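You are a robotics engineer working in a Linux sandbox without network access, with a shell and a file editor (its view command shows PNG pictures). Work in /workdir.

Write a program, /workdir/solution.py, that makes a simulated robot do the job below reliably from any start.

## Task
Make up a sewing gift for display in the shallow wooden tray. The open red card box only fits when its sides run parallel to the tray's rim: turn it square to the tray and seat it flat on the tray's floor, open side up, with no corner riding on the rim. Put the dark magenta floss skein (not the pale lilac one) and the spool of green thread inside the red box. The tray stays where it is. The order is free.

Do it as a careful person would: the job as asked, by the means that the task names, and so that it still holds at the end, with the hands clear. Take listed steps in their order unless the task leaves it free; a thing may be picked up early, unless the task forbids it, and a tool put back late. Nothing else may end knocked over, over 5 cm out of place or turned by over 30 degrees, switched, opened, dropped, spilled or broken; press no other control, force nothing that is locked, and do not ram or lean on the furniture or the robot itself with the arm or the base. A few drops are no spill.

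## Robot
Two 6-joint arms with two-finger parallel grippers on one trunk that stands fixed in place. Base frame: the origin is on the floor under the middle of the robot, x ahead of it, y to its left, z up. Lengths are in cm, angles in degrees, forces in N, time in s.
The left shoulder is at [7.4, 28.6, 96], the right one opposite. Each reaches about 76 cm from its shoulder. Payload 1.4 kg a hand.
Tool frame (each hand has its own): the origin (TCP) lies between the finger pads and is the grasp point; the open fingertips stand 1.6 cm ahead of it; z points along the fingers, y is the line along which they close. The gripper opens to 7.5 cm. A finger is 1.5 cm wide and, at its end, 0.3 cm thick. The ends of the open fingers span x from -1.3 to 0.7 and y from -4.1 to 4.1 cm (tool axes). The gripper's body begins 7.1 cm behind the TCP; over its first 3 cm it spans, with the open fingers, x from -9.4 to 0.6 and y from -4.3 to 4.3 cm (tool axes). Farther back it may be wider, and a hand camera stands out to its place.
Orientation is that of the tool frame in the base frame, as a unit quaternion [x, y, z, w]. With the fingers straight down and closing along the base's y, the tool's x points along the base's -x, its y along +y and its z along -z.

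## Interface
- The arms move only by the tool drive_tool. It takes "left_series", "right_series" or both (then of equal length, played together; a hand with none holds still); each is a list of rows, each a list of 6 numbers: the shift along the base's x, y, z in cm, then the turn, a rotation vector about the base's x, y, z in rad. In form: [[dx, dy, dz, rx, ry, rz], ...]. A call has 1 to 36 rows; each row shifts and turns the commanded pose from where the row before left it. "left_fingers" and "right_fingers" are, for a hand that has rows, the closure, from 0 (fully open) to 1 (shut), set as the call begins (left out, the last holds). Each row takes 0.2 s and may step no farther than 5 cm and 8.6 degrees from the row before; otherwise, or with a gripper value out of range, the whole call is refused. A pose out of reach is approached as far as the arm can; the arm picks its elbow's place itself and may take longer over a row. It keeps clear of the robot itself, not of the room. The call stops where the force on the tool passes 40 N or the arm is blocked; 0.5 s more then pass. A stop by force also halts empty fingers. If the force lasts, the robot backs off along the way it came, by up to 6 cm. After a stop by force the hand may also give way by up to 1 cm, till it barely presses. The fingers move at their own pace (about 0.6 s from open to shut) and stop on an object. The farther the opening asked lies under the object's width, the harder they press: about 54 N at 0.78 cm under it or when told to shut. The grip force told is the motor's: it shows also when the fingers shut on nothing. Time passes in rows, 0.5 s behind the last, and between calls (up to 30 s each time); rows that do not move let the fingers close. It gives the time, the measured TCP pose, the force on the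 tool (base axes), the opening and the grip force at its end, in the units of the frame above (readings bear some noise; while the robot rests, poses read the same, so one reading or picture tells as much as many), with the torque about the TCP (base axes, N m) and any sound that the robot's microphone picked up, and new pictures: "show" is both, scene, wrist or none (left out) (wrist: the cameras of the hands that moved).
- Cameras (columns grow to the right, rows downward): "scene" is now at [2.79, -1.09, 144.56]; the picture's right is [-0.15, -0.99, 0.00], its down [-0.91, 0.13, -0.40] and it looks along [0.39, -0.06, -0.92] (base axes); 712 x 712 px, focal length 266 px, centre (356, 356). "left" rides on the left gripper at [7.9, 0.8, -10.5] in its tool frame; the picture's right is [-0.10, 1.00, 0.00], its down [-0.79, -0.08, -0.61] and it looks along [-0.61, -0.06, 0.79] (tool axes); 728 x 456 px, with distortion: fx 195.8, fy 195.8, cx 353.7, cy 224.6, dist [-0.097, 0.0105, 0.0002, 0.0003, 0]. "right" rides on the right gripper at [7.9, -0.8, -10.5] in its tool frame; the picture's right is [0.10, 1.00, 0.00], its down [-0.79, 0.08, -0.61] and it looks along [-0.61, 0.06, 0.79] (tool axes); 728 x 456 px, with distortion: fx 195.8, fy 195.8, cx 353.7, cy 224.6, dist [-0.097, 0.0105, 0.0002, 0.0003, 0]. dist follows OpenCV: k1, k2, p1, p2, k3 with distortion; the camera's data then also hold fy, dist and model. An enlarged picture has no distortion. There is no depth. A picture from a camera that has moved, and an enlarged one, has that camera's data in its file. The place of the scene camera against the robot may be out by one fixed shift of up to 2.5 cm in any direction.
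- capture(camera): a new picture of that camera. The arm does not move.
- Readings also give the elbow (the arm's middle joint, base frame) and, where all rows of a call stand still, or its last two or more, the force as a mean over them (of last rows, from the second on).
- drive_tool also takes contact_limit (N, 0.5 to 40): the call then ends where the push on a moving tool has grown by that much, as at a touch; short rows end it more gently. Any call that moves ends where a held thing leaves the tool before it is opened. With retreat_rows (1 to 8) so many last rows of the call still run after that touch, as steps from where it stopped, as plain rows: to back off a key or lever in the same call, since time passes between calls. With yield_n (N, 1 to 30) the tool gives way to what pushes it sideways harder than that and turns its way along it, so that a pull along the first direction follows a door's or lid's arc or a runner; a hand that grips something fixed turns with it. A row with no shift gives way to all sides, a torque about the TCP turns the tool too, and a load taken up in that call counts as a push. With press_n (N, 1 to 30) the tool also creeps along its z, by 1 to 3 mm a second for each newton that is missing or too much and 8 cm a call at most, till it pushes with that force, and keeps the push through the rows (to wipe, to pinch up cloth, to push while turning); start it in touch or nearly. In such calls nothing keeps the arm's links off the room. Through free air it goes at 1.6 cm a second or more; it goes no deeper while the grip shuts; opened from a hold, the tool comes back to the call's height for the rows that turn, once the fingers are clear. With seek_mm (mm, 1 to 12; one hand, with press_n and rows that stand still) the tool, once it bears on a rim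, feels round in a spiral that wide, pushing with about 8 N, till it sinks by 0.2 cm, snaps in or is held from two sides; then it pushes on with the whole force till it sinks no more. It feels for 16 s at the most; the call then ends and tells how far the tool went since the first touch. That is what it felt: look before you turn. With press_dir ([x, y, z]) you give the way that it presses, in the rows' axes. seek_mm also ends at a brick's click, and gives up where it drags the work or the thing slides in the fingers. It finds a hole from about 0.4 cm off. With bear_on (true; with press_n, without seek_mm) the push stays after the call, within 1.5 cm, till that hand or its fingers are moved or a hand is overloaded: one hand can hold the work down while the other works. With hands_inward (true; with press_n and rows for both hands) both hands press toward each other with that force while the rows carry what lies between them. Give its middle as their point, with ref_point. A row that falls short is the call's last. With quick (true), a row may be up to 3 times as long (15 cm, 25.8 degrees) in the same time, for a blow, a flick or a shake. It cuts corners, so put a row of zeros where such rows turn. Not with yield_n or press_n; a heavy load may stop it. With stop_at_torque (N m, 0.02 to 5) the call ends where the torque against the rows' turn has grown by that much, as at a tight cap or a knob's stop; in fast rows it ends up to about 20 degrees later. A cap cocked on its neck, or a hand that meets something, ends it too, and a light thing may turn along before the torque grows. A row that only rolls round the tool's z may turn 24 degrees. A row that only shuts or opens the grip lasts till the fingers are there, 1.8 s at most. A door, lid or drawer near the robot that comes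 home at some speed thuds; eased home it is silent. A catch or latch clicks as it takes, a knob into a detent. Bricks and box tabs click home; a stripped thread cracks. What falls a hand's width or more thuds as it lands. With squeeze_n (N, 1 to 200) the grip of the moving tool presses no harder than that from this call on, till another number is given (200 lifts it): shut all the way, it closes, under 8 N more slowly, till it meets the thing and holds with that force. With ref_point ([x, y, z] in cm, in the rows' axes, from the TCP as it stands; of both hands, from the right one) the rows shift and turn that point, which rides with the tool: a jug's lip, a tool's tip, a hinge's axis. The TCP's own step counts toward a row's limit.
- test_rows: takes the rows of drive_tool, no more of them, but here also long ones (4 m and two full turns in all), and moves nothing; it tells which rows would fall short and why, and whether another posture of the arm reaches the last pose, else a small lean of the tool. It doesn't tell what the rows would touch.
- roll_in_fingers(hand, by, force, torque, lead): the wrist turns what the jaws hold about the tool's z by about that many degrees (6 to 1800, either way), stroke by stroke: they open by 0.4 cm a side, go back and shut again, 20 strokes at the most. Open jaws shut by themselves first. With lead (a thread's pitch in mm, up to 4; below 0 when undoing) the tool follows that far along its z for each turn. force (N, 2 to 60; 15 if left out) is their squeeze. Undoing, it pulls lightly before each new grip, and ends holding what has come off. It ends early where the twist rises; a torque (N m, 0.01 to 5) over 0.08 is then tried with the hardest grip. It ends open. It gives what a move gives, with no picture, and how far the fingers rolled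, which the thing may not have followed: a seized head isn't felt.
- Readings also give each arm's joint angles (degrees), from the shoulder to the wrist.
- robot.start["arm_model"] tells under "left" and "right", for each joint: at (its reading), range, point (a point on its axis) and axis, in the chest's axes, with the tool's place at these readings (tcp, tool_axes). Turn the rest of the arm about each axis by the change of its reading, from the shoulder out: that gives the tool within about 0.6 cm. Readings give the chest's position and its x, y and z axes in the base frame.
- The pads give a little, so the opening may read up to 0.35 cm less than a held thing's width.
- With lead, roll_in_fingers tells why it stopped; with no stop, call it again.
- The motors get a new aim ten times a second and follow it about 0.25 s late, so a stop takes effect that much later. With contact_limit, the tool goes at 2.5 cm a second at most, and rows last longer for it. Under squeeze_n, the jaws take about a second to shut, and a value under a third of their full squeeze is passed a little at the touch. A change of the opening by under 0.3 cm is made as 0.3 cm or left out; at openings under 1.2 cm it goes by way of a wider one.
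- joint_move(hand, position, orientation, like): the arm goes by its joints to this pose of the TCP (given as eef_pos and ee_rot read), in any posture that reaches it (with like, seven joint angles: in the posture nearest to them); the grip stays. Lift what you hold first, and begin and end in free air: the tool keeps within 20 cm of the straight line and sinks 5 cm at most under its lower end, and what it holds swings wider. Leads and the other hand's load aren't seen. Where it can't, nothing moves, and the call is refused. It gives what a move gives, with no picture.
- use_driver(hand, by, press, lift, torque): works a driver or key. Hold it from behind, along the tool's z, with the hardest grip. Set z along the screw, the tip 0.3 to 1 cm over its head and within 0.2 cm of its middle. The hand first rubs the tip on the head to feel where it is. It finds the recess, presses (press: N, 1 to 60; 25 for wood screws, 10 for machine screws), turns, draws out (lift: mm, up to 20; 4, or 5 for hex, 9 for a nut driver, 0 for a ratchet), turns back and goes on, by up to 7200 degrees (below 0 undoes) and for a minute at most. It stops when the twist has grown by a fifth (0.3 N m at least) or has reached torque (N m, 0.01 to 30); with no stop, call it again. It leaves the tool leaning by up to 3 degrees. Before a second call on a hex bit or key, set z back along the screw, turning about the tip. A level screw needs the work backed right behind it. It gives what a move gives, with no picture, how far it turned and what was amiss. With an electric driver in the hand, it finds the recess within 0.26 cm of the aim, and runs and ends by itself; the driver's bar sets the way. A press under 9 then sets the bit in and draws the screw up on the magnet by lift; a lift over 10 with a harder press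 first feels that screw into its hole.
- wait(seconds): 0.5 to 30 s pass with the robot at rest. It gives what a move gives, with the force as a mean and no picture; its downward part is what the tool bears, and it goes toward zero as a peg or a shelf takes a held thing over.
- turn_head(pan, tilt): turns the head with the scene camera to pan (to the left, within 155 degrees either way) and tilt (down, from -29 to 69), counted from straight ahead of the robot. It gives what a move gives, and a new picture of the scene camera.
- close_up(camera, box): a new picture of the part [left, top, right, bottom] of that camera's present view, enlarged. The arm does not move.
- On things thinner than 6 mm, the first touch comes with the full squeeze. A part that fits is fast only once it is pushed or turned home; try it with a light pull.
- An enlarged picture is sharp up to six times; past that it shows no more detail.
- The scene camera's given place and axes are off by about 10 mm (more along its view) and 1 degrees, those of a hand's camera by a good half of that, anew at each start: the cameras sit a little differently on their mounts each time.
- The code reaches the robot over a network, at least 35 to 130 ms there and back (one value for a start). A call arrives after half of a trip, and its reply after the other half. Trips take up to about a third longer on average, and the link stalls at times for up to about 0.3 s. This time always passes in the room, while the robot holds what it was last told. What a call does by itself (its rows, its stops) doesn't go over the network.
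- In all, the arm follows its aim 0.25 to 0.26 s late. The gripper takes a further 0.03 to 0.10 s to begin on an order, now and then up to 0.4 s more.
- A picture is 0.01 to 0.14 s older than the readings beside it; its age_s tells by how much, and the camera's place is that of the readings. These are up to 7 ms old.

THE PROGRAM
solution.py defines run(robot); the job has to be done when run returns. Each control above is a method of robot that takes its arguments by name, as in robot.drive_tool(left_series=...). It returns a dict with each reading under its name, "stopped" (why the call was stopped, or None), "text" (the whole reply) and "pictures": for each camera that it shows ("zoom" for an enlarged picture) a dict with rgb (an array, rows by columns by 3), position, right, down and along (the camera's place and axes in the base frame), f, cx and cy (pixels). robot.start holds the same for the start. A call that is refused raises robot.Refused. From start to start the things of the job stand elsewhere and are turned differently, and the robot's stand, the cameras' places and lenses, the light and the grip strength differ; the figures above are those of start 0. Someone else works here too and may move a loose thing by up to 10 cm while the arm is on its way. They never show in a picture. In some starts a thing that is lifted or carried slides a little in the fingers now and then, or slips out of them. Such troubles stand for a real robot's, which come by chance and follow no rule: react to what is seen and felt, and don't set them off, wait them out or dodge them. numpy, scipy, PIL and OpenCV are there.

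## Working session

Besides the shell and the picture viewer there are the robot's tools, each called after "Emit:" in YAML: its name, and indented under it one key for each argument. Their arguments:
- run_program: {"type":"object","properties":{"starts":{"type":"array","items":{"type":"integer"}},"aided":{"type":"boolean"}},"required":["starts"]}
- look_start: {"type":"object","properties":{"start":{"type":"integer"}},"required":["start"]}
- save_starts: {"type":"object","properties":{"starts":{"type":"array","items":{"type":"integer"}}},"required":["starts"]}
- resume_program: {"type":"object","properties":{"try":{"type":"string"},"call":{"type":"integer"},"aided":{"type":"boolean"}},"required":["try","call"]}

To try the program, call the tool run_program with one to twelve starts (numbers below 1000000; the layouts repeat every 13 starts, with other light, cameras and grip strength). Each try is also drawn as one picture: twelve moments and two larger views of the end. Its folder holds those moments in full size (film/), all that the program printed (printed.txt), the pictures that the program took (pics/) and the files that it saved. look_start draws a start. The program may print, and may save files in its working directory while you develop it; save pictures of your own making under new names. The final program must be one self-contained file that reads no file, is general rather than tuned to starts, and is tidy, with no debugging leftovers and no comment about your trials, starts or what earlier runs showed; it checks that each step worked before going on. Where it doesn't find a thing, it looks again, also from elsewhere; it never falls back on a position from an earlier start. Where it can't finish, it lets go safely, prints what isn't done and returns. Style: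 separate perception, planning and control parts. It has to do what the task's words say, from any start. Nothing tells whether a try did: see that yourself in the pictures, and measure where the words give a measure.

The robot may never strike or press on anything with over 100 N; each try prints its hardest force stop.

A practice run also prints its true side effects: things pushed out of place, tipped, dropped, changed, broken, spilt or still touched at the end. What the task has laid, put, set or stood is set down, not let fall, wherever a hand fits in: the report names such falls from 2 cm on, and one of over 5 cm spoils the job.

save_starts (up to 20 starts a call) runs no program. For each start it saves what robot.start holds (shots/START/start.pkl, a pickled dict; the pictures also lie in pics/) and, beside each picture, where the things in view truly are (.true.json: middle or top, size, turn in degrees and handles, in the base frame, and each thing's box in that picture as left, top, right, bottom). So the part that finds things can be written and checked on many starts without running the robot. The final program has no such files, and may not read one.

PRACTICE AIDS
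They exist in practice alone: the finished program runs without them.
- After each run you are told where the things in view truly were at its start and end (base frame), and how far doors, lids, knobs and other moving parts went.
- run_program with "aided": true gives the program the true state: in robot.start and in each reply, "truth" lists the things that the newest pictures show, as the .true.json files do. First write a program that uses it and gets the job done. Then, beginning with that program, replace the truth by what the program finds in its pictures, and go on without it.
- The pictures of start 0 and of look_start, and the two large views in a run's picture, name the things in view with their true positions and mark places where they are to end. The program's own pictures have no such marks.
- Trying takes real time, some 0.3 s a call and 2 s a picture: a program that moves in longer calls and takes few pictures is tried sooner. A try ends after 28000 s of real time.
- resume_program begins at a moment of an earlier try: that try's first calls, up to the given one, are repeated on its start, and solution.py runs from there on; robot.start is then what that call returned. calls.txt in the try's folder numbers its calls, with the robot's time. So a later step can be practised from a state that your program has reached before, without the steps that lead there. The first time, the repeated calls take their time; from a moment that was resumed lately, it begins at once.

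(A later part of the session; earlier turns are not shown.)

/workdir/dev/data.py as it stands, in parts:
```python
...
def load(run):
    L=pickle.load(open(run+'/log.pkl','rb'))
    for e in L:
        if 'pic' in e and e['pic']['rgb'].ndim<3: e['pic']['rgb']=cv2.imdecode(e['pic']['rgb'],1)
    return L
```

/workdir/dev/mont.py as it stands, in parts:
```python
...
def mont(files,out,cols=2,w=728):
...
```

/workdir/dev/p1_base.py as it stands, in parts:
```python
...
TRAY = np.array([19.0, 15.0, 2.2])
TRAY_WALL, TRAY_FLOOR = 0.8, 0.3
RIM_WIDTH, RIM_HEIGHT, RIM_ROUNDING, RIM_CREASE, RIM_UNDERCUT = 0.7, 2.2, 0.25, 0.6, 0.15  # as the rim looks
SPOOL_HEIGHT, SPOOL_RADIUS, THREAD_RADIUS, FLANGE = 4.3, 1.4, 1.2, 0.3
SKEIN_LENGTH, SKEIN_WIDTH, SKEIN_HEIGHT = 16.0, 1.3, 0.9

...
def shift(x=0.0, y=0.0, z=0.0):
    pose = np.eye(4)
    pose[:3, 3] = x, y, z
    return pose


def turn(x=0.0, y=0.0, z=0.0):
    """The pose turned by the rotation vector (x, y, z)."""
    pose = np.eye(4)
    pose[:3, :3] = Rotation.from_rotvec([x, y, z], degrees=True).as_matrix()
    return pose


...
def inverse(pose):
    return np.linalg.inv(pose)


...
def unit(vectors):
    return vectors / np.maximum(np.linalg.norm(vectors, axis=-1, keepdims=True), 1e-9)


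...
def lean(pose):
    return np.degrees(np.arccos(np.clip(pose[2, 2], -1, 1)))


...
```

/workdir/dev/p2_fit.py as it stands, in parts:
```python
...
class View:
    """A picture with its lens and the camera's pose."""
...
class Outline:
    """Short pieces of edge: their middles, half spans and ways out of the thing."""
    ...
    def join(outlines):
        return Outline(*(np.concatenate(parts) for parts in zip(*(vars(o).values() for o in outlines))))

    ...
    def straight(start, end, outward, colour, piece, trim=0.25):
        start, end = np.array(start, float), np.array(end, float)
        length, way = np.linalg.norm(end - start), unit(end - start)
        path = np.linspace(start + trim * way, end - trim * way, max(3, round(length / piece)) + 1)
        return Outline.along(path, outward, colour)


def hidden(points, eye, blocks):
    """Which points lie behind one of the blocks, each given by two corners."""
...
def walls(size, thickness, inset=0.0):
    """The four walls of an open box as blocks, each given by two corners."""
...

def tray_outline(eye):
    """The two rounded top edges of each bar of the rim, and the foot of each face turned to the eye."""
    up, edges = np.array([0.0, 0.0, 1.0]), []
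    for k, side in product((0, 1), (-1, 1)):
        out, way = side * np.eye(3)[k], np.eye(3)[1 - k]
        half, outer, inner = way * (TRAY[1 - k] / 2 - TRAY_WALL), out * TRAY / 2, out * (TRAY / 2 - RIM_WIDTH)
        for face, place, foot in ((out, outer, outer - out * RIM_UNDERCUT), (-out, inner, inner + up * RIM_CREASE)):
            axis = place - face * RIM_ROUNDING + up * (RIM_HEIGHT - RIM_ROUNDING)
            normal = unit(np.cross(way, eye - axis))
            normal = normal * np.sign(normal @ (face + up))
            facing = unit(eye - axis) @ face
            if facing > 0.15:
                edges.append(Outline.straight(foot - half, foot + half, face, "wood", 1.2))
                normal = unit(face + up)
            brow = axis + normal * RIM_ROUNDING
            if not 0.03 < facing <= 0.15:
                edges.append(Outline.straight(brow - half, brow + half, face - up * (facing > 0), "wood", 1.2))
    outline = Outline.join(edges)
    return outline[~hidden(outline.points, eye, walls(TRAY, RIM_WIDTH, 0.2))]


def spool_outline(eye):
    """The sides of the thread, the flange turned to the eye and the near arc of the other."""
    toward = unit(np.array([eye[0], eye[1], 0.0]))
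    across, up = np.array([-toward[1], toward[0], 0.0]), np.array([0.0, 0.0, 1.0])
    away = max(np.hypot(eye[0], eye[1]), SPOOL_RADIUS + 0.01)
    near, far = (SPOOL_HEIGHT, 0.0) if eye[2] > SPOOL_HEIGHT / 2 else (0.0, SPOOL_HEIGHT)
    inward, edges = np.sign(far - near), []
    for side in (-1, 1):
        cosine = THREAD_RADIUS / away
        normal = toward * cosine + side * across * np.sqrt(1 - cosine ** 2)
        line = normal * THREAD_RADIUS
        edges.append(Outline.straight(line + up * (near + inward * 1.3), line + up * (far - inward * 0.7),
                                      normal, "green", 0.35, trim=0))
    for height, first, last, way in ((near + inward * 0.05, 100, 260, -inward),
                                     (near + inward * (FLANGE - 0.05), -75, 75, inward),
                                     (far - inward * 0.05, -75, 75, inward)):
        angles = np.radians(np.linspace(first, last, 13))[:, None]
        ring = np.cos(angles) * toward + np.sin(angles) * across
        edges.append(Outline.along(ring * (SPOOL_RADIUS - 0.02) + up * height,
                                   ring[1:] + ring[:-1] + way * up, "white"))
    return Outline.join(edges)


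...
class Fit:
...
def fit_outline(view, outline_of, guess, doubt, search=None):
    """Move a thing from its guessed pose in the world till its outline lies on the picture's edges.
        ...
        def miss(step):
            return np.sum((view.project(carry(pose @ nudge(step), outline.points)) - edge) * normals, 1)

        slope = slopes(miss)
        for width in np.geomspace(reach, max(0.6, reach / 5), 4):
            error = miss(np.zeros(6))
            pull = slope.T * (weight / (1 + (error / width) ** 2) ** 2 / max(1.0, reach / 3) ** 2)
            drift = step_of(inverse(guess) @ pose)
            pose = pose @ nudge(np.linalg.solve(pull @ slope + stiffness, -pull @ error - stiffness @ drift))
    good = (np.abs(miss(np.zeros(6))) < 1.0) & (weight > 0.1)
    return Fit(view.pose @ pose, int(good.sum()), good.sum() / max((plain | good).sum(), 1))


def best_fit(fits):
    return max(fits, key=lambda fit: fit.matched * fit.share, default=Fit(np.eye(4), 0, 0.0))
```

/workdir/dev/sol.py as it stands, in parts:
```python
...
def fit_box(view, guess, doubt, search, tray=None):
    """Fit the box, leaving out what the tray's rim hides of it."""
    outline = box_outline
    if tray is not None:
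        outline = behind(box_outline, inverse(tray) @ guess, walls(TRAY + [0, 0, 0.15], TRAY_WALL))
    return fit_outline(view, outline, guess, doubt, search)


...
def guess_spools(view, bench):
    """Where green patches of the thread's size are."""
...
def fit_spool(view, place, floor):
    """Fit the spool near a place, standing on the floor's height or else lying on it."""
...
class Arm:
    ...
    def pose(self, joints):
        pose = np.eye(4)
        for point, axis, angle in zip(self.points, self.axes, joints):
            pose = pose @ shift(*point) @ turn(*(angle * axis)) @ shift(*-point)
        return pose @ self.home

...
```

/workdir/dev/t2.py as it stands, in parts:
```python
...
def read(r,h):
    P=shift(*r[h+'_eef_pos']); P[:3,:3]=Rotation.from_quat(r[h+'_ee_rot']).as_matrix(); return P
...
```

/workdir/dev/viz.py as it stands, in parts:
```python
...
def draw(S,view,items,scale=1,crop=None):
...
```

```bash
cd /workdir; cat dev/data.py dev/viz.py dev/mont.py; cat dev/t4.py; cat dev/t7.py; cat solution.py
```

```text
import pickle, cv2, numpy as np, glob
def load(run):
    L=pickle.load(open(run+'/log.pkl','rb'))
    for e in L:
        if 'pic' in e and e['pic']['rgb'].ndim<3: e['pic']['rgb']=cv2.imdecode(e['pic']['rgb'],1)
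    return L
import cv2, numpy as np
def draw(S,view,items,scale=1,crop=None):
    im=np.ascontiguousarray(view.rgb[:,:,::-1].astype(np.uint8))
    im=cv2.resize(im,None,fx=scale,fy=scale,interpolation=cv2.INTER_CUBIC)
    allp=[]
    for of,pose,col in items:
        pose=np.linalg.inv(view.pose)@pose
        o,px,sp,n=S.lay_out(view,of(np.linalg.inv(pose)[:3,3]),pose)
        allp.append(px)
        for p,s in zip(px,sp):
            a=((p-0.35*s+0.5)*scale-0.5)*16; b=((p+0.35*s+0.5)*scale-0.5)*16
            cv2.line(im,tuple(a.astype(int)),tuple(b.astype(int)),col,1,cv2.LINE_AA,4)
    if crop is not None:
        p=np.vstack(allp); lo=np.maximum((p.min(0)-crop)*scale,0).astype(int); hi=((p.max(0)+crop)*scale).astype(int)
        im=im[lo[1]:hi[1],lo[0]:hi[0]]
    return im
import sys, cv2, numpy as np
def mont(files,out,cols=2,w=728):
    ims=[]
    for f in files:
        im=cv2.imread(f) if isinstance(f,str) else f
        s=w/im.shape[1]
        if abs(s-1)>0.03: im=cv2.resize(im,None,fx=s,fy=s,interpolation=cv2.INTER_AREA if s<1 else cv2.INTER_CUBIC)
        im=im[:,:w].copy()
        if isinstance(f,str): cv2.putText(im,'/'.join(f.split('/')[-3::2])[-26:],(4,14),0,0.5,(0,255,0),1)
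        ims.append(im)
    rows=[]
    for i in range(0,len(ims),cols):
        sub=ims[i:i+cols]; H=max(x.shape[0] for x in sub)
        row=np.zeros((H,w*cols,3),np.uint8)
        for j,x in enumerate(sub): row[:x.shape[0],j*w:j*w+x.shape[1]]=x
        rows.append(row)
    cv2.imwrite(out,np.vstack(rows))
if __name__=='__main__':
    mont(sys.argv[4:],sys.argv[1],int(sys.argv[2]),int(sys.argv[3]))
import sys,time; sys.path.insert(0,'/workdir/dev')
from data import *; import sol as S; from sol import *; from viz import draw; from mont import mont
np.set_printoptions(precision=2, suppress=True, linewidth=160)
def tp(T,n): t=T[n]; return shift(t['centre'][0],t['centre'][1],76)@turn(z=t['yaw'])
ims=[]
for run in sorted(glob.glob('/workdir/runs/004_*')):
    L=load(run); T=L[0]['truth']; t0=time.time()
    wide,vb,vt,vs=[View(e['pic']) for e in L[:4]]
    g=guess_box(wide); f=fit_box(vb,g,[5,5,5,5,5,10],16); bench=f.pose[2,3]
    t1=time.time(); gs=guess_trays(wide,bench); t2=time.time()
    fs=[fit_outline(wide,tray_outline,p,[1,1,0.7,1.5,1.5,4],4) for p in gs]
    ft=fit_tray(vt,best_fit(fs).pose,[1,1,1,2,2,3],5)
    rel=step_of(inverse(ft.pose)@f.pose); tr=step_of(inverse(tp(T,'floss tray'))@tp(T,'red gift box'))
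    print(run[-7:],'box',f.matched,round(f.share,2),'guess err',step_of(inverse(g)@f.pose),'trays',[(x.matched,round(x.share,2)) for x in fs],'tray',ft.matched,round(ft.share,2),'t %.1f %.1f'%(t1-t0,t2-t1))
    print('   box in tray',rel[:3],'true',tr[:3],'tilt',(inverse(ft.pose)@f.pose)[:2,2]*57.3,'yaw err %.2f'%wrap(heading(inverse(ft.pose)@f.pose)-tr[5],180))
    C=tp(T,'floss tray')@turn(z=180*(abs(wrap(heading(ft.pose)-T['floss tray']['yaw']))>90))@inverse(ft.pose)
    for v in (wide,vb,vt,vs): v.pose=C@v.pose
    sk=find_skein(wide,76); sk2=find_skein(vs,76); pts=magenta_points(vs,76.45); pts=pts[in_work_area(pts)]
    print('   skein',sk[:2,3],sk2[:2,3],T['magenta floss skein']['centre'],'yaw %.1f'%wrap(heading(sk2)-T['magenta floss skein']['yaw'],180),'len %.2f'%strand(pts)[1],'spools',guess_spools(wide,76),T['thread spool']['centre'])
    ims.append(draw(S,vt,[(tray_outline,C@ft.pose,(0,255,0))],1,20))
    for p in guess_spools(wide,76):
        for v in (vb,vt):
            if v.shows(v.pixels(p),40):
                q=fit_spool(v,p,76); print('   spool',q.matched,round(q.share,2),q.pose[:3,3],lean(q.pose)); sp=draw(S,v,[(spool_outline,q.pose,(0,0,255))],4,15)
mont(ims[:5]+[sp],'/workdir/tmp/a.png',3,480)
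import sys,time; sys.path.insert(0,'/workdir/dev')
from data import *; import sol as S; from sol import *; from viz import draw; from mont import mont
np.set_printoptions(precision=2, suppress=True, linewidth=200)
def tp(T,n): t=T[n]; return shift(t['centre'][0],t['centre'][1],76)@turn(z=t['yaw'])
views=[]
for run in sorted(glob.glob('/workdir/runs/004_*')):
    L=load(run); T=L[0]['truth']; B=tp(T,'red gift box'); P=tp(T,'floss tray')
    for e in L:
        if e['tag'] not in('tray','right tray','left tray','right spool'): continue
        v=View(e['pic']); vb=View(L[1]['pic']) if e['tag']=='tray' else v
        f=fit_box(vb,B,[5,5,5,5,5,10],60)
        if not f.good(45): continue
        v.pose=B@inverse(f.pose)@v.pose
        if not v.shows(v.pixels(P[:3,3]),60): continue
        views.append([run[-2:]+e['tag'],v,P,P])
names=['RIM_WIDTH','RIM_HEIGHT','RIM_ROUNDING','RIM_CREASE','RIM_UNDERCUT','W']
def setp(n,d):
    if n=='W': S.TRAY[1]+=d
    else: setattr(S,n,getattr(S,n)+d)
for it in range(4):
    H=np.zeros((6,6)); g=np.zeros(6); out=[]
    for w in views:
        tag,v,P,last=w
        f=fit_outline(v,tray_outline,P,[0.6,0.6,0.4,1,1,1.5]); w[3]=f.pose
        out.append('%s %d %.2f %s'%(tag,f.matched,f.share,step_of(inverse(P)@f.pose)))
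        if f.share<0.7: continue
        pose=inverse(v.pose)@f.pose; eye=inverse(pose)[:3,3]; o=tray_outline(eye)
        laid=lay_out(v,o,pose); o2,px,_,n=laid; off,wt,_=match_edges(v,*laid,2.5)
        J=slopes(lambda s:np.sum(v.project(carry(pose@nudge(s),o2.points))*n,1)); G=[]
        for nm in names:
            setp(nm,1e-4); l2=lay_out(v,tray_outline(eye),pose); setp(nm,-1e-4)
            if len(l2[1])!=len(px): break
            G.append(np.sum((l2[1]-px)*n,1)/1e-4)
        if len(G)<6: continue
        G=np.array(G).T; W=wt/(1+(off/1.0)**2)**2
        A=(J.T*W)@J+1e-3*np.eye(6); Bm=(J.T*W)@G; 
        H+=(G.T*W)@G-Bm.T@np.linalg.solve(A,Bm); g+=(G.T*W)@off-Bm.T@np.linalg.solve(A,(J.T*W)@off)
    d=np.linalg.solve(H+np.diag([1,1,1,1,1,1]),g)
    for nm,x in zip(names,d): setp(nm,x)
    print([round(getattr(S,n),3) for n in names[:5]],S.TRAY,'sd',np.sqrt(np.diag(np.linalg.inv(H)))*0.5, 'mean share',np.mean([float(o.split('[')[0].split()[-1]) for o in out]))
print('\n'.join(out))
mont([draw(S,w[1],[(tray_outline,w[3],(0,255,0))],3,10) for w in views[:4]],'/workdir/tmp/a.png',2,740)
import numpy as np, pickle, cv2
from scipy.spatial.transform import Rotation as Rot
np.set_printoptions(precision=2, suppress=True)
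def pose(r,h): return np.array(r[h+'_eef_pos'],float), Rot.from_quat(r[h+'_ee_rot'])
DOWN=Rot.from_quat([0,1,0,0])
def tool(az,tilt): return Rot.from_euler('z',az,degrees=True)*Rot.from_euler('y',-tilt,degrees=True)*DOWN
def rows(p0,R0,p1,R1,step=3.0,n=None):
    d=np.array(p1)-p0; w=(R1*R0.inv()).as_rotvec()
    n=n or int(max(1,np.ceil(np.linalg.norm(d)/step),np.ceil(np.degrees(np.linalg.norm(w))/7)))
    return [list(d/n)+list(w/n)]*n
def run(robot):
    r=robot.start; log=[]
    cmd={h:pose(r,h) for h in ('left','right')}
    park={'left':(np.array([22,50,102.]),tool(45,0)),'right':(np.array([22,-50,102.]),tool(-45,0))}
    r=robot.drive_tool(left_series=rows(*cmd['left'],*park['left'],n=14),right_series=rows(*cmd['right'],*park['right'],n=14))
    cmd=dict(park)
    r=robot.turn_head(pan=0,tilt=55)
    pic=r['pictures']['scene']
    T={t['name']:t for t in robot.start['truth']+r['truth'] if 'centre' in t}
    def keep(tag,z,cam):
        p=dict(z['pictures'][cam]); p['rgb']=cv2.imencode('.png',p['rgb'])[1]
        log.append(dict(tag=tag,pic=p,read={k:v for k,v in r.items() if k not in('pictures','text','truth')},truth=T))
    def proj(p):
        d=np.array(p)-pic['position']; z=d@pic['along']; return pic['cx']+pic['f']*(d@pic['right'])/z, pic['cy']+pic['f']*(d@pic['down'])/z
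    def scene(tag,p,half):
        u,v=proj(p); w=half*pic['f']/np.linalg.norm(np.array(p)-pic['position'])
        keep(tag,robot.close_up(camera='scene',box=[u-w,v-w,u+w,v+w]),'zoom')
    def rep(tag,h):
        p,R=pose(r,h); print(tag,'t',r['clock'],'cmd',cmd[h][0],'p',p,'rot',np.degrees((R*cmd[h][1].inv()).as_rotvec()),'F',r[h+'_contact_force'],'w',r[h+'_gripper_width'],r[h+'_grip_force'],r['stopped'])
    def go(h,p,R,n=None,**k):
        nonlocal r
        r=robot.drive_tool(**{h+'_series':rows(*cmd[h],p,R,n=n)+[[0]*6]},**k); cmd[h]=(np.array(p,float),R)
    h='right'
    go(h,[40,-45,86],tool(0,0))
    for c in (0,0.33,0.66,1.0):
        go(h,*cmd[h],n=4,right_fingers=c); rep('fingers',h)
        keep(h+' tips',robot.close_up(camera=h,box=[274,160,434,260]),'zoom')
    go(h,*cmd[h],n=4,right_fingers=0.7)
    go(h,[42,-42,80],tool(0,20),show='wrist'); keep('right low',r,h); rep('low',h)
    for z in (79,78.5,78,77.75,77.5,77.25,77,76.75,76.5,76.25):
        go(h,[42,-42,z],tool(0,20),n=2,show='wrist' if z in(79,77.5,76.5) else 'none'); rep('down',h)
        if z in(79,77.5,76.5): keep('right low',r,h)
    for z in (77,77.5,78,78.5,80):
        go(h,[42,-42,z],tool(0,20),n=2); rep('up',h)
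    for lim in (3,6):
        go(h,[42,-42,76],tool(0,20),n=12,contact_limit=lim); rep('limit',h); print(r['text'].split('clock')[0])
        r=robot.drive_tool(right_series=[[0]*6]*2); rep('still',h)
        cmd[h]=pose(r,h)
        go(h,cmd[h][0]+[0,0,3],cmd[h][1]); rep('lift',h)
    go(h,[40,-35,95],tool(0,20),right_fingers=0)
    R=Rot.from_euler('z',60,degrees=True)*Rot.from_euler('x',0,degrees=True)*tool(0,75)
    go(h,[38,0,108],R); rep('show',h); scene('hand',cmd[h][0],11)
    R=R*Rot.from_euler('z',-75,degrees=True)
    go(h,[38,0,108],R,right_fingers=0.8); rep('show',h); scene('hand',cmd[h][0],11)
    pickle.dump(log,open('log.pkl','wb'))
```

View /workdir/tmp/a.png

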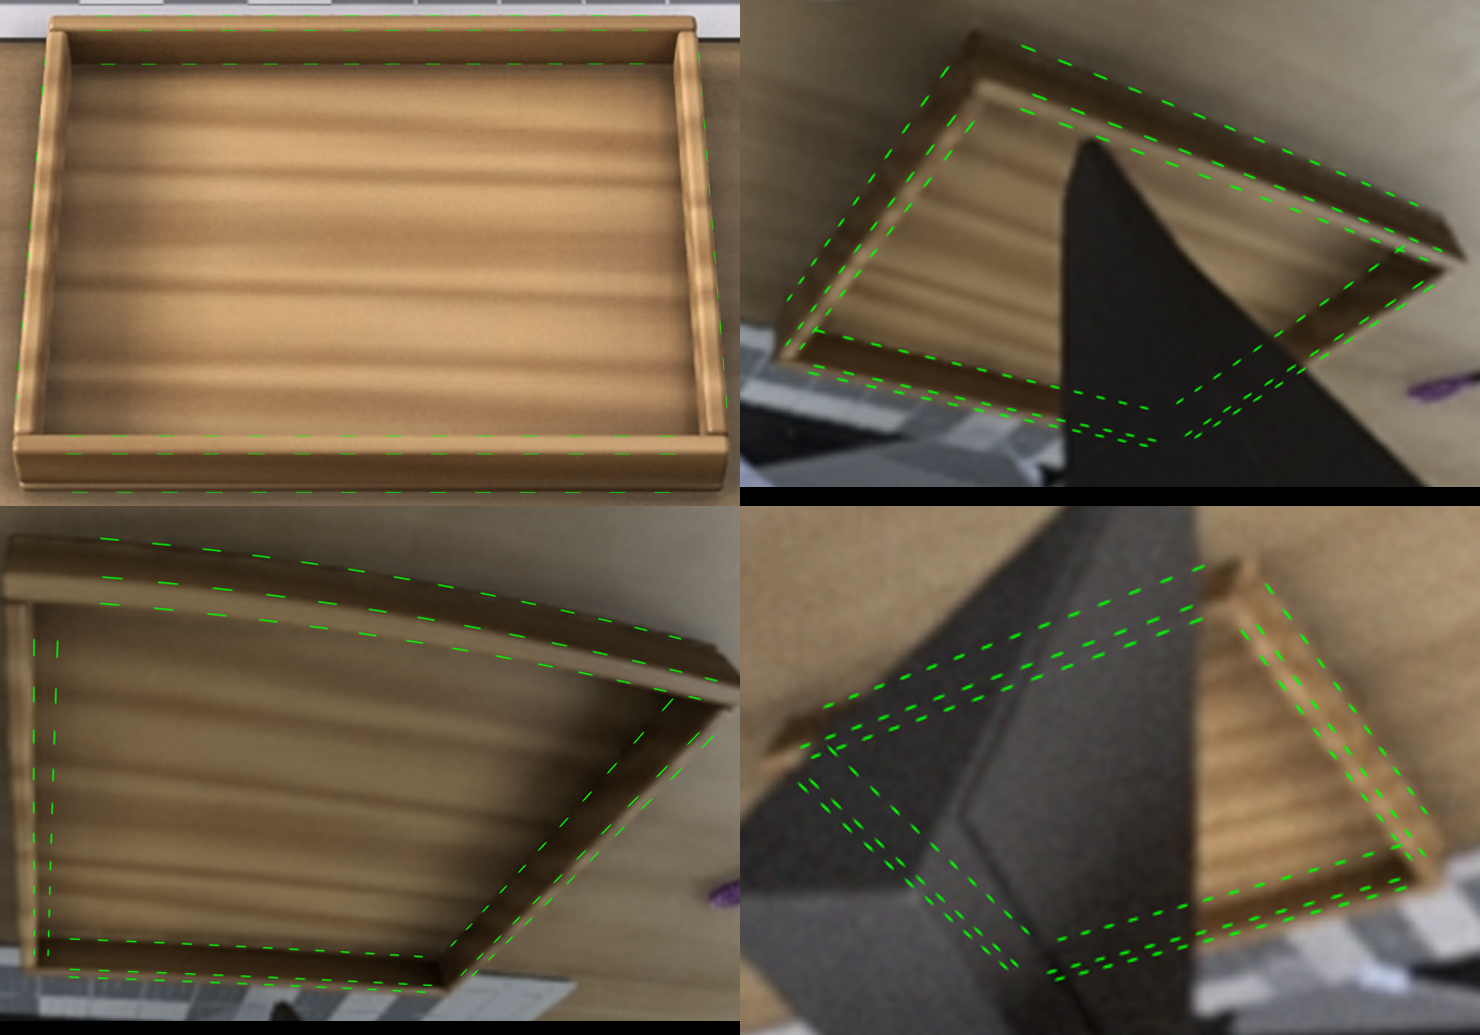

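```bash
cd /workdir; cat dev/p[1-4]_*.py > dev/sol.py; time python3 dev/t7.py; cat shots/0/pics/*scene*.true.json | head -80; ls shots/0 shots/0/pics
```

```text
[np.float64(0.61), np.float64(2.06), np.float64(0.096), np.float64(0.491), np.float64(0.052)] [19.   14.98  2.2 ] sd [0.01 0.03 0.03 0.03 0.02 0.01] mean share 0.8060714285714284
[np.float64(0.57), np.float64(1.998), np.float64(0.031), np.float64(0.43), np.float64(0.013)] [19.   14.99  2.2 ] sd [0.01 0.02 0.02 0.02 0.01 0.01] mean share 0.8167857142857144
[np.float64(0.55), np.float64(1.968), np.float64(-0.003), np.float64(0.399), np.float64(-0.009)] [19.  15.   2.2] sd [0.01 0.02 0.01 0.02 0.01 0.01] mean share 0.8175000000000001
[np.float64(0.543), np.float64(1.96), np.float64(-0.015), np.float64(0.389), np.float64(-0.018)] [19.   15.01  2.2 ] sd [0.01 0.02 0.01 0.02 0.01 0.01] mean share 0.8182142857142857
13tray 105 0.99 [-0.05  0.04  0.26 -0.38  0.2  -0.14]
13right spool 88 0.85 [-0.18  0.05  0.56  0.48  0.45 -0.23]
13right tray 84 0.71 [-0.86  0.07  0.43  1.01 -0.76 -0.7 ]
13left tray 41 0.71 [-1.03  0.43  0.    0.12 -0.13 -0.09]
13left tray 139 0.93 [-0.85  0.03  0.26  0.09 -0.41 -0.04]
14tray 133 0.89 [-0.23  0.4   0.02 -0.16  0.   -0.84]
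14right spool 69 0.54 [-0.92  0.33  0.23  0.08  1.02 -1.18]
14right tray 101 0.83 [-0.71 -0.2   0.49  0.02  0.05 -0.76]
14left tray 98 0.88 [-0.69  0.16 -0.03  1.29  0.54 -0.7 ]
15tray 136 0.98 [-0.22  0.09 -0.23 -0.01  0.01  0.34]
15right spool 110 0.80 [-0.5  -0.44  0.64  0.11  0.53  0.67]
15left tray 72 0.67 [-0.91  0.46  0.01  0.25  0.16  0.17]
15left tray 119 0.98 [-0.63 -0.22  0.36  0.63 -0.06  0.75]
16tray 104 0.98 [-0.02  0.43 -0.01 -0.11  0.14 -0.48]
16right spool 95 0.79 [-0.13  0.34  0.53  0.89  0.42 -0.63]
16right tray 84 0.63 [-0.89  0.23  0.27  0.08  0.13 -0.38]
16left tray 73 0.78 [-0.64  0.65  0.09  0.2  -0.08 -0.37]
16left tray 110 0.90 [-0.49 -0.13  0.3   1.68  0.18 -0.05]
17tray 90 0.96 [ 0.09  0.04  0.09  0.04  0.25 -0.41]
17right spool 109 0.84 [-0.03  0.31  0.37  0.2  -0.08 -0.32]
17right tray 106 0.79 [-0.23  0.4   0.59  0.58 -0.13  0.1 ]
17left tray 71 0.72 [ 0.94  1.55  0.17  0.15 -0.47 -0.49]
17left tray 112 0.89 [-0.19  0.94  0.51 -0.12 -0.91  0.42]
19tray 109 0.74 [ 0.06  0.2   0.05 -0.23 -0.06 -0.46]
19right spool 75 0.66 [-0.24  0.15  0.6  -0.14  0.23 -0.61]
19right tray 105 0.84 [-0.14  0.57  0.16  0.65  0.65 -0.14]
19left tray 103 0.77 [-0.73  0.63  0.34 -0.14 -0.16 -0.29]
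19left tray 129 0.86 [-0.65  0.65 -0.18 -0.37 -1.11 -0.56]
{"time_s": 0.0, "things": [{"name": "red gift box", "centre": [45.9, -28.7, 77.7], "size": [15.0, 13.0, 3.5], "yaw": -78.0, "tilt": 0, "foot_top_z": [76.0, 79.5], "box": [396, 268, 463, 323]}, {"name": "floss tray", "top": [53.5, -1.0, 76.3], "size": [17.4, 13.4], "yaw": -90.0}, {"name": "magenta floss skein", "centre": [48.7, 22.9, 76.7], "size": [12.1, 12.1, 1.4], "yaw": 6.0, "tilt": 1, "foot_top_z": [75.8, 77.5], "box": [236, 314, 252, 333]}, {"name": "red gift box", "top": [45.9, -28.7, 76.1], "size": [14.7, 12.7], "yaw": -78.0}, {"name": "thread spool", "centre": [42.7, -16.0, 78.1], "size": [2.8, 2.8, 4.3], "yaw": 58.0, "tilt": 0, "foot_top_z": [76.0, 80.3], "box": [383, 300, 394, 317]}, {"name": "floss tray", "centre": [53.5, -1.0, 77.1], "size": [19.0, 15.0, 2.2], "yaw": -90.0, "tilt": 0, "foot_top_z": [76.0, 78.2], "box": [310, 262, 368, 312]}]}shots/0:
pics
start.pkl

shots/0/pics:
000_left.json
000_left.png
000_left.true.json
000_right.json
000_right.png
000_right.true.json
000_scene.json
000_scene.png
000_scene.true.json
real	0m37.409s
user	1m0.927s
sys	0m2.309s
```

```bash
cd /workdir; python3 - <<'E'
import re
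s=open('dev/p1_base.py').read()
s=s.replace("RIM_WIDTH, RIM_HEIGHT, RIM_ROUNDING, RIM_CREASE, RIM_UNDERCUT = 0.7, 2.2, 0.25, 0.6, 0.15  # as the rim looks","RIM_WIDTH, RIM_HEIGHT, RIM_CREASE = 0.56, 2.05, 0.42  # as the rounded rim looks")
open('dev/p1_base.py','w').write(s)
s=open('dev/p2_fit.py').read()
a=s.index('def tray_outline'); b=s.index('def spool_outline')
s=s[:a]+'''def tray_outline(eye):
    """The two top edges of each bar of the rim, and the foot of each face turned to the eye."""
    up, edges = np.array([0.0, 0.0, 1.0]), []
    for k, side in product((0, 1), (-1, 1)):
        out = side * np.eye(3)[k]
        half = np.eye(3)[1 - k] * (TRAY[1 - k] / 2 - TRAY_WALL)
        for face, place, low in ((out, out * TRAY / 2, 0.05), (-out, out * (TRAY / 2 - RIM_WIDTH), RIM_CREASE)):
            foot, brow = place + up * low, place + up * RIM_HEIGHT
            facing = unit(eye - brow) @ face
            edges.append(Outline.straight(brow - half, brow + half, face - up * (facing > 0), "wood", 1.2))
            if facing > 0.15:
                edges.append(Outline.straight(foot - half, foot + half, face, "wood", 1.2))
    outline = Outline.join(edges)
    return outline[~hidden(outline.points, eye, walls(TRAY * [1, 1, 0] + up * RIM_HEIGHT, RIM_WIDTH, 0.1))]


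'''+s[b:]
open('dev/p2_fit.py','w').write(s)
s=open('dev/t4.py').read()
s=s.replace("ft=fit_tray(vt,best_fit(fs).pose,[1,1,1,2,2,3],5)","ft=fit_outline(vt,tray_outline,best_fit(fs).pose,[0.5,0.5,0.7,1.5,1.5,2])")
open('dev/t4.py','w').write(s)
E
cat dev/p[1-4]_*.py > dev/sol.py; time python3 dev/t4.py
```

```text
start13 box 126 0.97 guess err [ 0.47  0.47  0.83 -1.9   0.44 -0.11] trays [(113, np.float64(0.88)), (67, np.float64(0.52)), (68, np.float64(0.49))] tray 118 0.92 t 0.4 3.2
   box in tray [-27.77   7.59  -0.09] true [27.7 -7.6  0. ] tilt [0.22 0.25] yaw err 0.14
   skein [48.8  22.97] [48.62 22.87] [48.7, 22.9, 76.7] yaw -44.6 len 16.41 spools [array([ 42.13, -15.69,  77.4 ])] [42.7, -16.0, 78.1]
start14 box 125 0.98 guess err [-0.29  0.9   1.34 -0.04 -1.54  0.92] trays [(145, np.float64(0.97)), (71, np.float64(0.47)), (91, np.float64(0.61))] tray 133 0.89 t 0.4 3.4
   box in tray [-39.95 -14.71   0.13] true [39.94 14.54  0.  ] tilt [0.15 0.03] yaw err 0.81
   skein [45.34 36.5 ] [45.21 36.38] [45.4, 36.4, 76.7] yaw -44.5 len 16.44 spools [array([ 47.48, -17.66,  77.4 ])] [47.8, -17.9, 78.1]
start15 box 130 1.0 guess err [-0.29  0.4   0.85 -0.79 -0.73  0.07] trays [(110, np.float64(0.79)), (67, np.float64(0.48)), (59, np.float64(0.46))] tray 136 0.98 t 0.4 3.4
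   box in tray [-26.45  11.65   0.34] true [ 26.3 -11.4   0. ] tilt [ 0.05 -0.13] yaw err -0.35
   skein [44.79 36.28] [44.65 36.15] [44.7, 36.0, 76.7] yaw -44.9 len 16.55 spools [array([39.5 ,  5.16, 77.4 ])] [40.2, 5.3, 78.1]
   spool 21 0.43 [40.12  5.3  76.  ] 0.9763930885474872
start16 box 109 0.98 guess err [ 0.54  0.6   0.86 -1.51 -0.24  0.45] trays [(98, np.float64(0.77)), (65, np.float64(0.51)), (66, np.float64(0.47))] tray 106 0.83 t 0.3 3.3
   box in tray [-30.47   9.74  -0.18] true [30.4 -9.8  0. ] tilt [0.12 0.35] yaw err 0.50
   skein [58.   26.62] [57.89 26.49] [57.9, 26.4, 76.7] yaw -44.7 len 16.39 spools [array([ 50.26, -16.28,  77.4 ])] [50.7, -16.5, 78.1]
start17 box 121 0.99 guess err [-0.26  0.63  1.03 -0.19 -1.08  0.4 ] trays [(110, np.float64(0.9)), (12, np.float64(0.46)), (57, np.float64(0.42))] tray 102 0.84 t 0.3 3.2
   box in tray [ -8.93 -26.02   0.57] true [ -8.65 -25.85   0.  ] tilt [0.38 0.07] yaw err 0.39
   skein [47.53 29.69] [47.45 29.57] [47.7, 29.4, 76.7] yaw -44.0 len 16.39 spools [array([39.98,  5.83, 77.4 ])] [40.7, 6.0, 78.1]
start19 box 102 1.0 guess err [ 0.57  0.59  1.02 -1.02  0.55 -0.43] trays [(136, np.float64(0.98)), (62, np.float64(0.5)), (40, np.float64(0.41))] tray 111 0.74 t 0.3 3.0
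   box in tray [-26.1   24.55  -0.1 ] true [ 25.97 -24.54   0.  ] tilt [-0.16  0.13] yaw err 0.44
   skein [55.54 37.47] [55.37 37.38] [55.5, 37.2, 76.7] yaw -44.5 len 16.43 spools [array([42.72, -5.42, 77.4 ])] [43.3, -5.5, 78.1]
real	0m29.173s
user	0m30.393s
sys	0m1.260s
```

View /workdir/tmp/a.png

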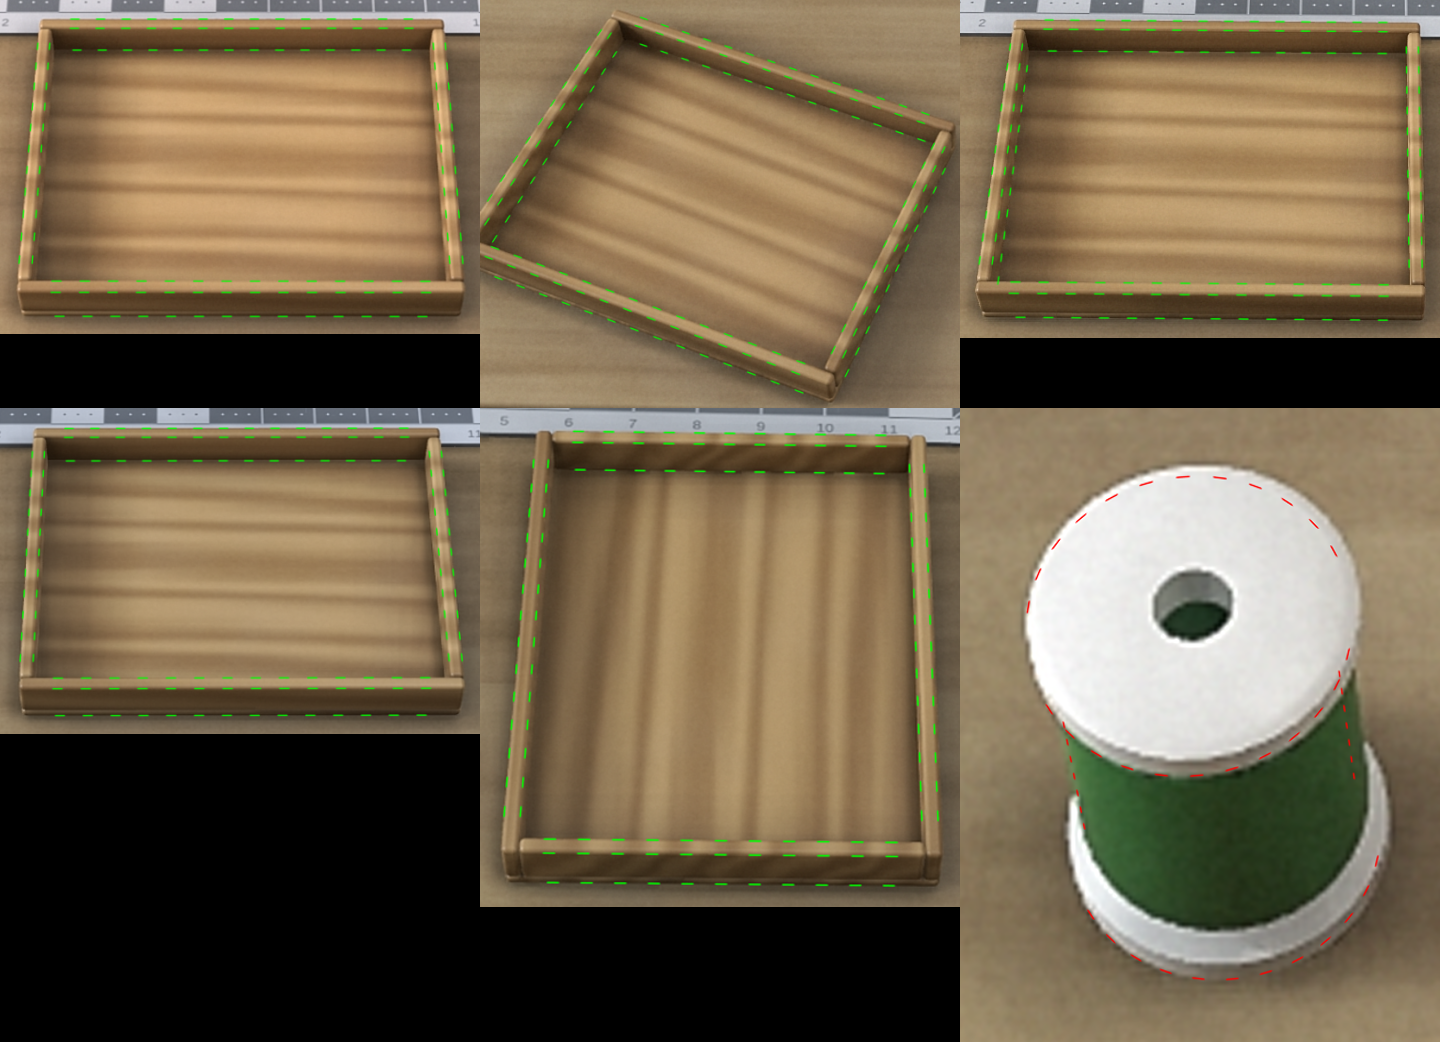

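```bash
cd /workdir; python3 - <<'E'
s=open('dev/p1_base.py').read()
s=s.replace("4.3, 1.4, 1.2, 0.3","4.35, 1.42, 1.27, 0.22").replace("16.0, 1.3, 0.9","16.3, 1.3, 1.1")
open('dev/p1_base.py','w').write(s)
s=open('dev/p2_fit.py').read()
s=s.replace("""    good = (np.abs(miss(np.zeros(6))) < 1.0) & (weight > 0.1)
""","""    allowed = max(1.0, 0.07 * view.focal[0] / np.linalg.norm(pose[:3, 3]))
    good = (np.abs(miss(np.zeros(6))) < allowed) & (weight > 0.1)
""")
s=s.replace("good.sum() / max((plain | good).sum(), 1))","float(good.sum() / max((plain | good).sum(), 1)))")
open('dev/p2_fit.py','w').write(s)
E
cat dev/p[1-4]_*.py > dev/sol.py
cat > dev/t8.py <<'E'
import sys,time; sys.path.insert(0,'/workdir/dev')
from data import *; import sol as S; from sol import *; from viz import draw; from mont import mont
np.set_printoptions(precision=2, suppress=True, linewidth=200)
def tp(T,n): t=T[n]; return shift(t['centre'][0],t['centre'][1],76)@turn(z=t['yaw'])
ims=[]
for run in sorted(glob.glob('/workdir/runs/004_*')):
    L=load(run); T=L[0]['truth']; B=tp(T,'red gift box'); P=tp(T,'floss tray')
    for e in L:
        if e['tag'] not in('tray','right spool','wide'): continue
        v=View(e['pic']); vb=View(L[1]['pic']) if e['tag']!='right spool' else v
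        f=fit_box(vb,B,[5,5,5,5,5,10],60)
        if not f.good(45): continue
        v.pose=B@inverse(f.pose)@v.pose
        for p in guess_spools(v,76):
            q=fit_spool(v,p,76); print(run[-2:],e['tag'],q.matched,round(q.share,2),q.pose[:3,3],'%.1f'%lean(q.pose),T['thread spool']['centre'])
            ims.append(cv2.resize(draw(S,v,[(spool_outline,q.pose,(0,0,255))],6,8),(240,300)))
mont(ims,'/workdir/tmp/a.png',6,240)
E
python3 dev/t8.py
```

```text
13 wide 32 0.65 [ 42.76 -15.95  76.01] 0.3 [42.7, -16.0, 78.1]
13 tray 13 0.93 [ 42.72 -15.99  76.  ] 0.4 [42.7, -16.0, 78.1]
13 right spool 17 0.44 [ 42.74 -15.89  76.11] 0.1 [42.7, -16.0, 78.1]
14 wide 33 0.67 [ 47.89 -17.91  76.01] 0.2 [47.8, -17.9, 78.1]
14 right spool 17 0.38 [ 48.05 -17.84  76.1 ] 0.1 [47.8, -17.9, 78.1]
15 wide 30 0.64 [39.99  5.35 76.02] 0.2 [40.2, 5.3, 78.1]
15 tray 31 0.65 [40.05  5.36 75.98] 0.3 [40.2, 5.3, 78.1]
15 right spool 32 0.71 [39.99  5.69 76.06] 0.1 [40.2, 5.3, 78.1]
16 wide 32 0.67 [ 50.85 -16.49  76.01] 0.2 [50.7, -16.5, 78.1]
16 right spool 22 0.48 [ 51.   -16.38  76.  ] 0.2 [50.7, -16.5, 78.1]
17 wide 27 0.56 [40.74  6.09 76.02] 0.2 [40.7, 6.0, 78.1]
17 tray 29 0.71 [40.78  6.07 75.98] 0.0 [40.7, 6.0, 78.1]
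17 right spool 26 0.6 [40.65  6.33 76.1 ] 0.3 [40.7, 6.0, 78.1]
19 wide 26 0.54 [43.34 -5.43 76.02] 0.2 [43.3, -5.5, 78.1]
19 right spool 27 0.56 [43.35 -5.24 76.11] 0.2 [43.3, -5.5, 78.1]
```

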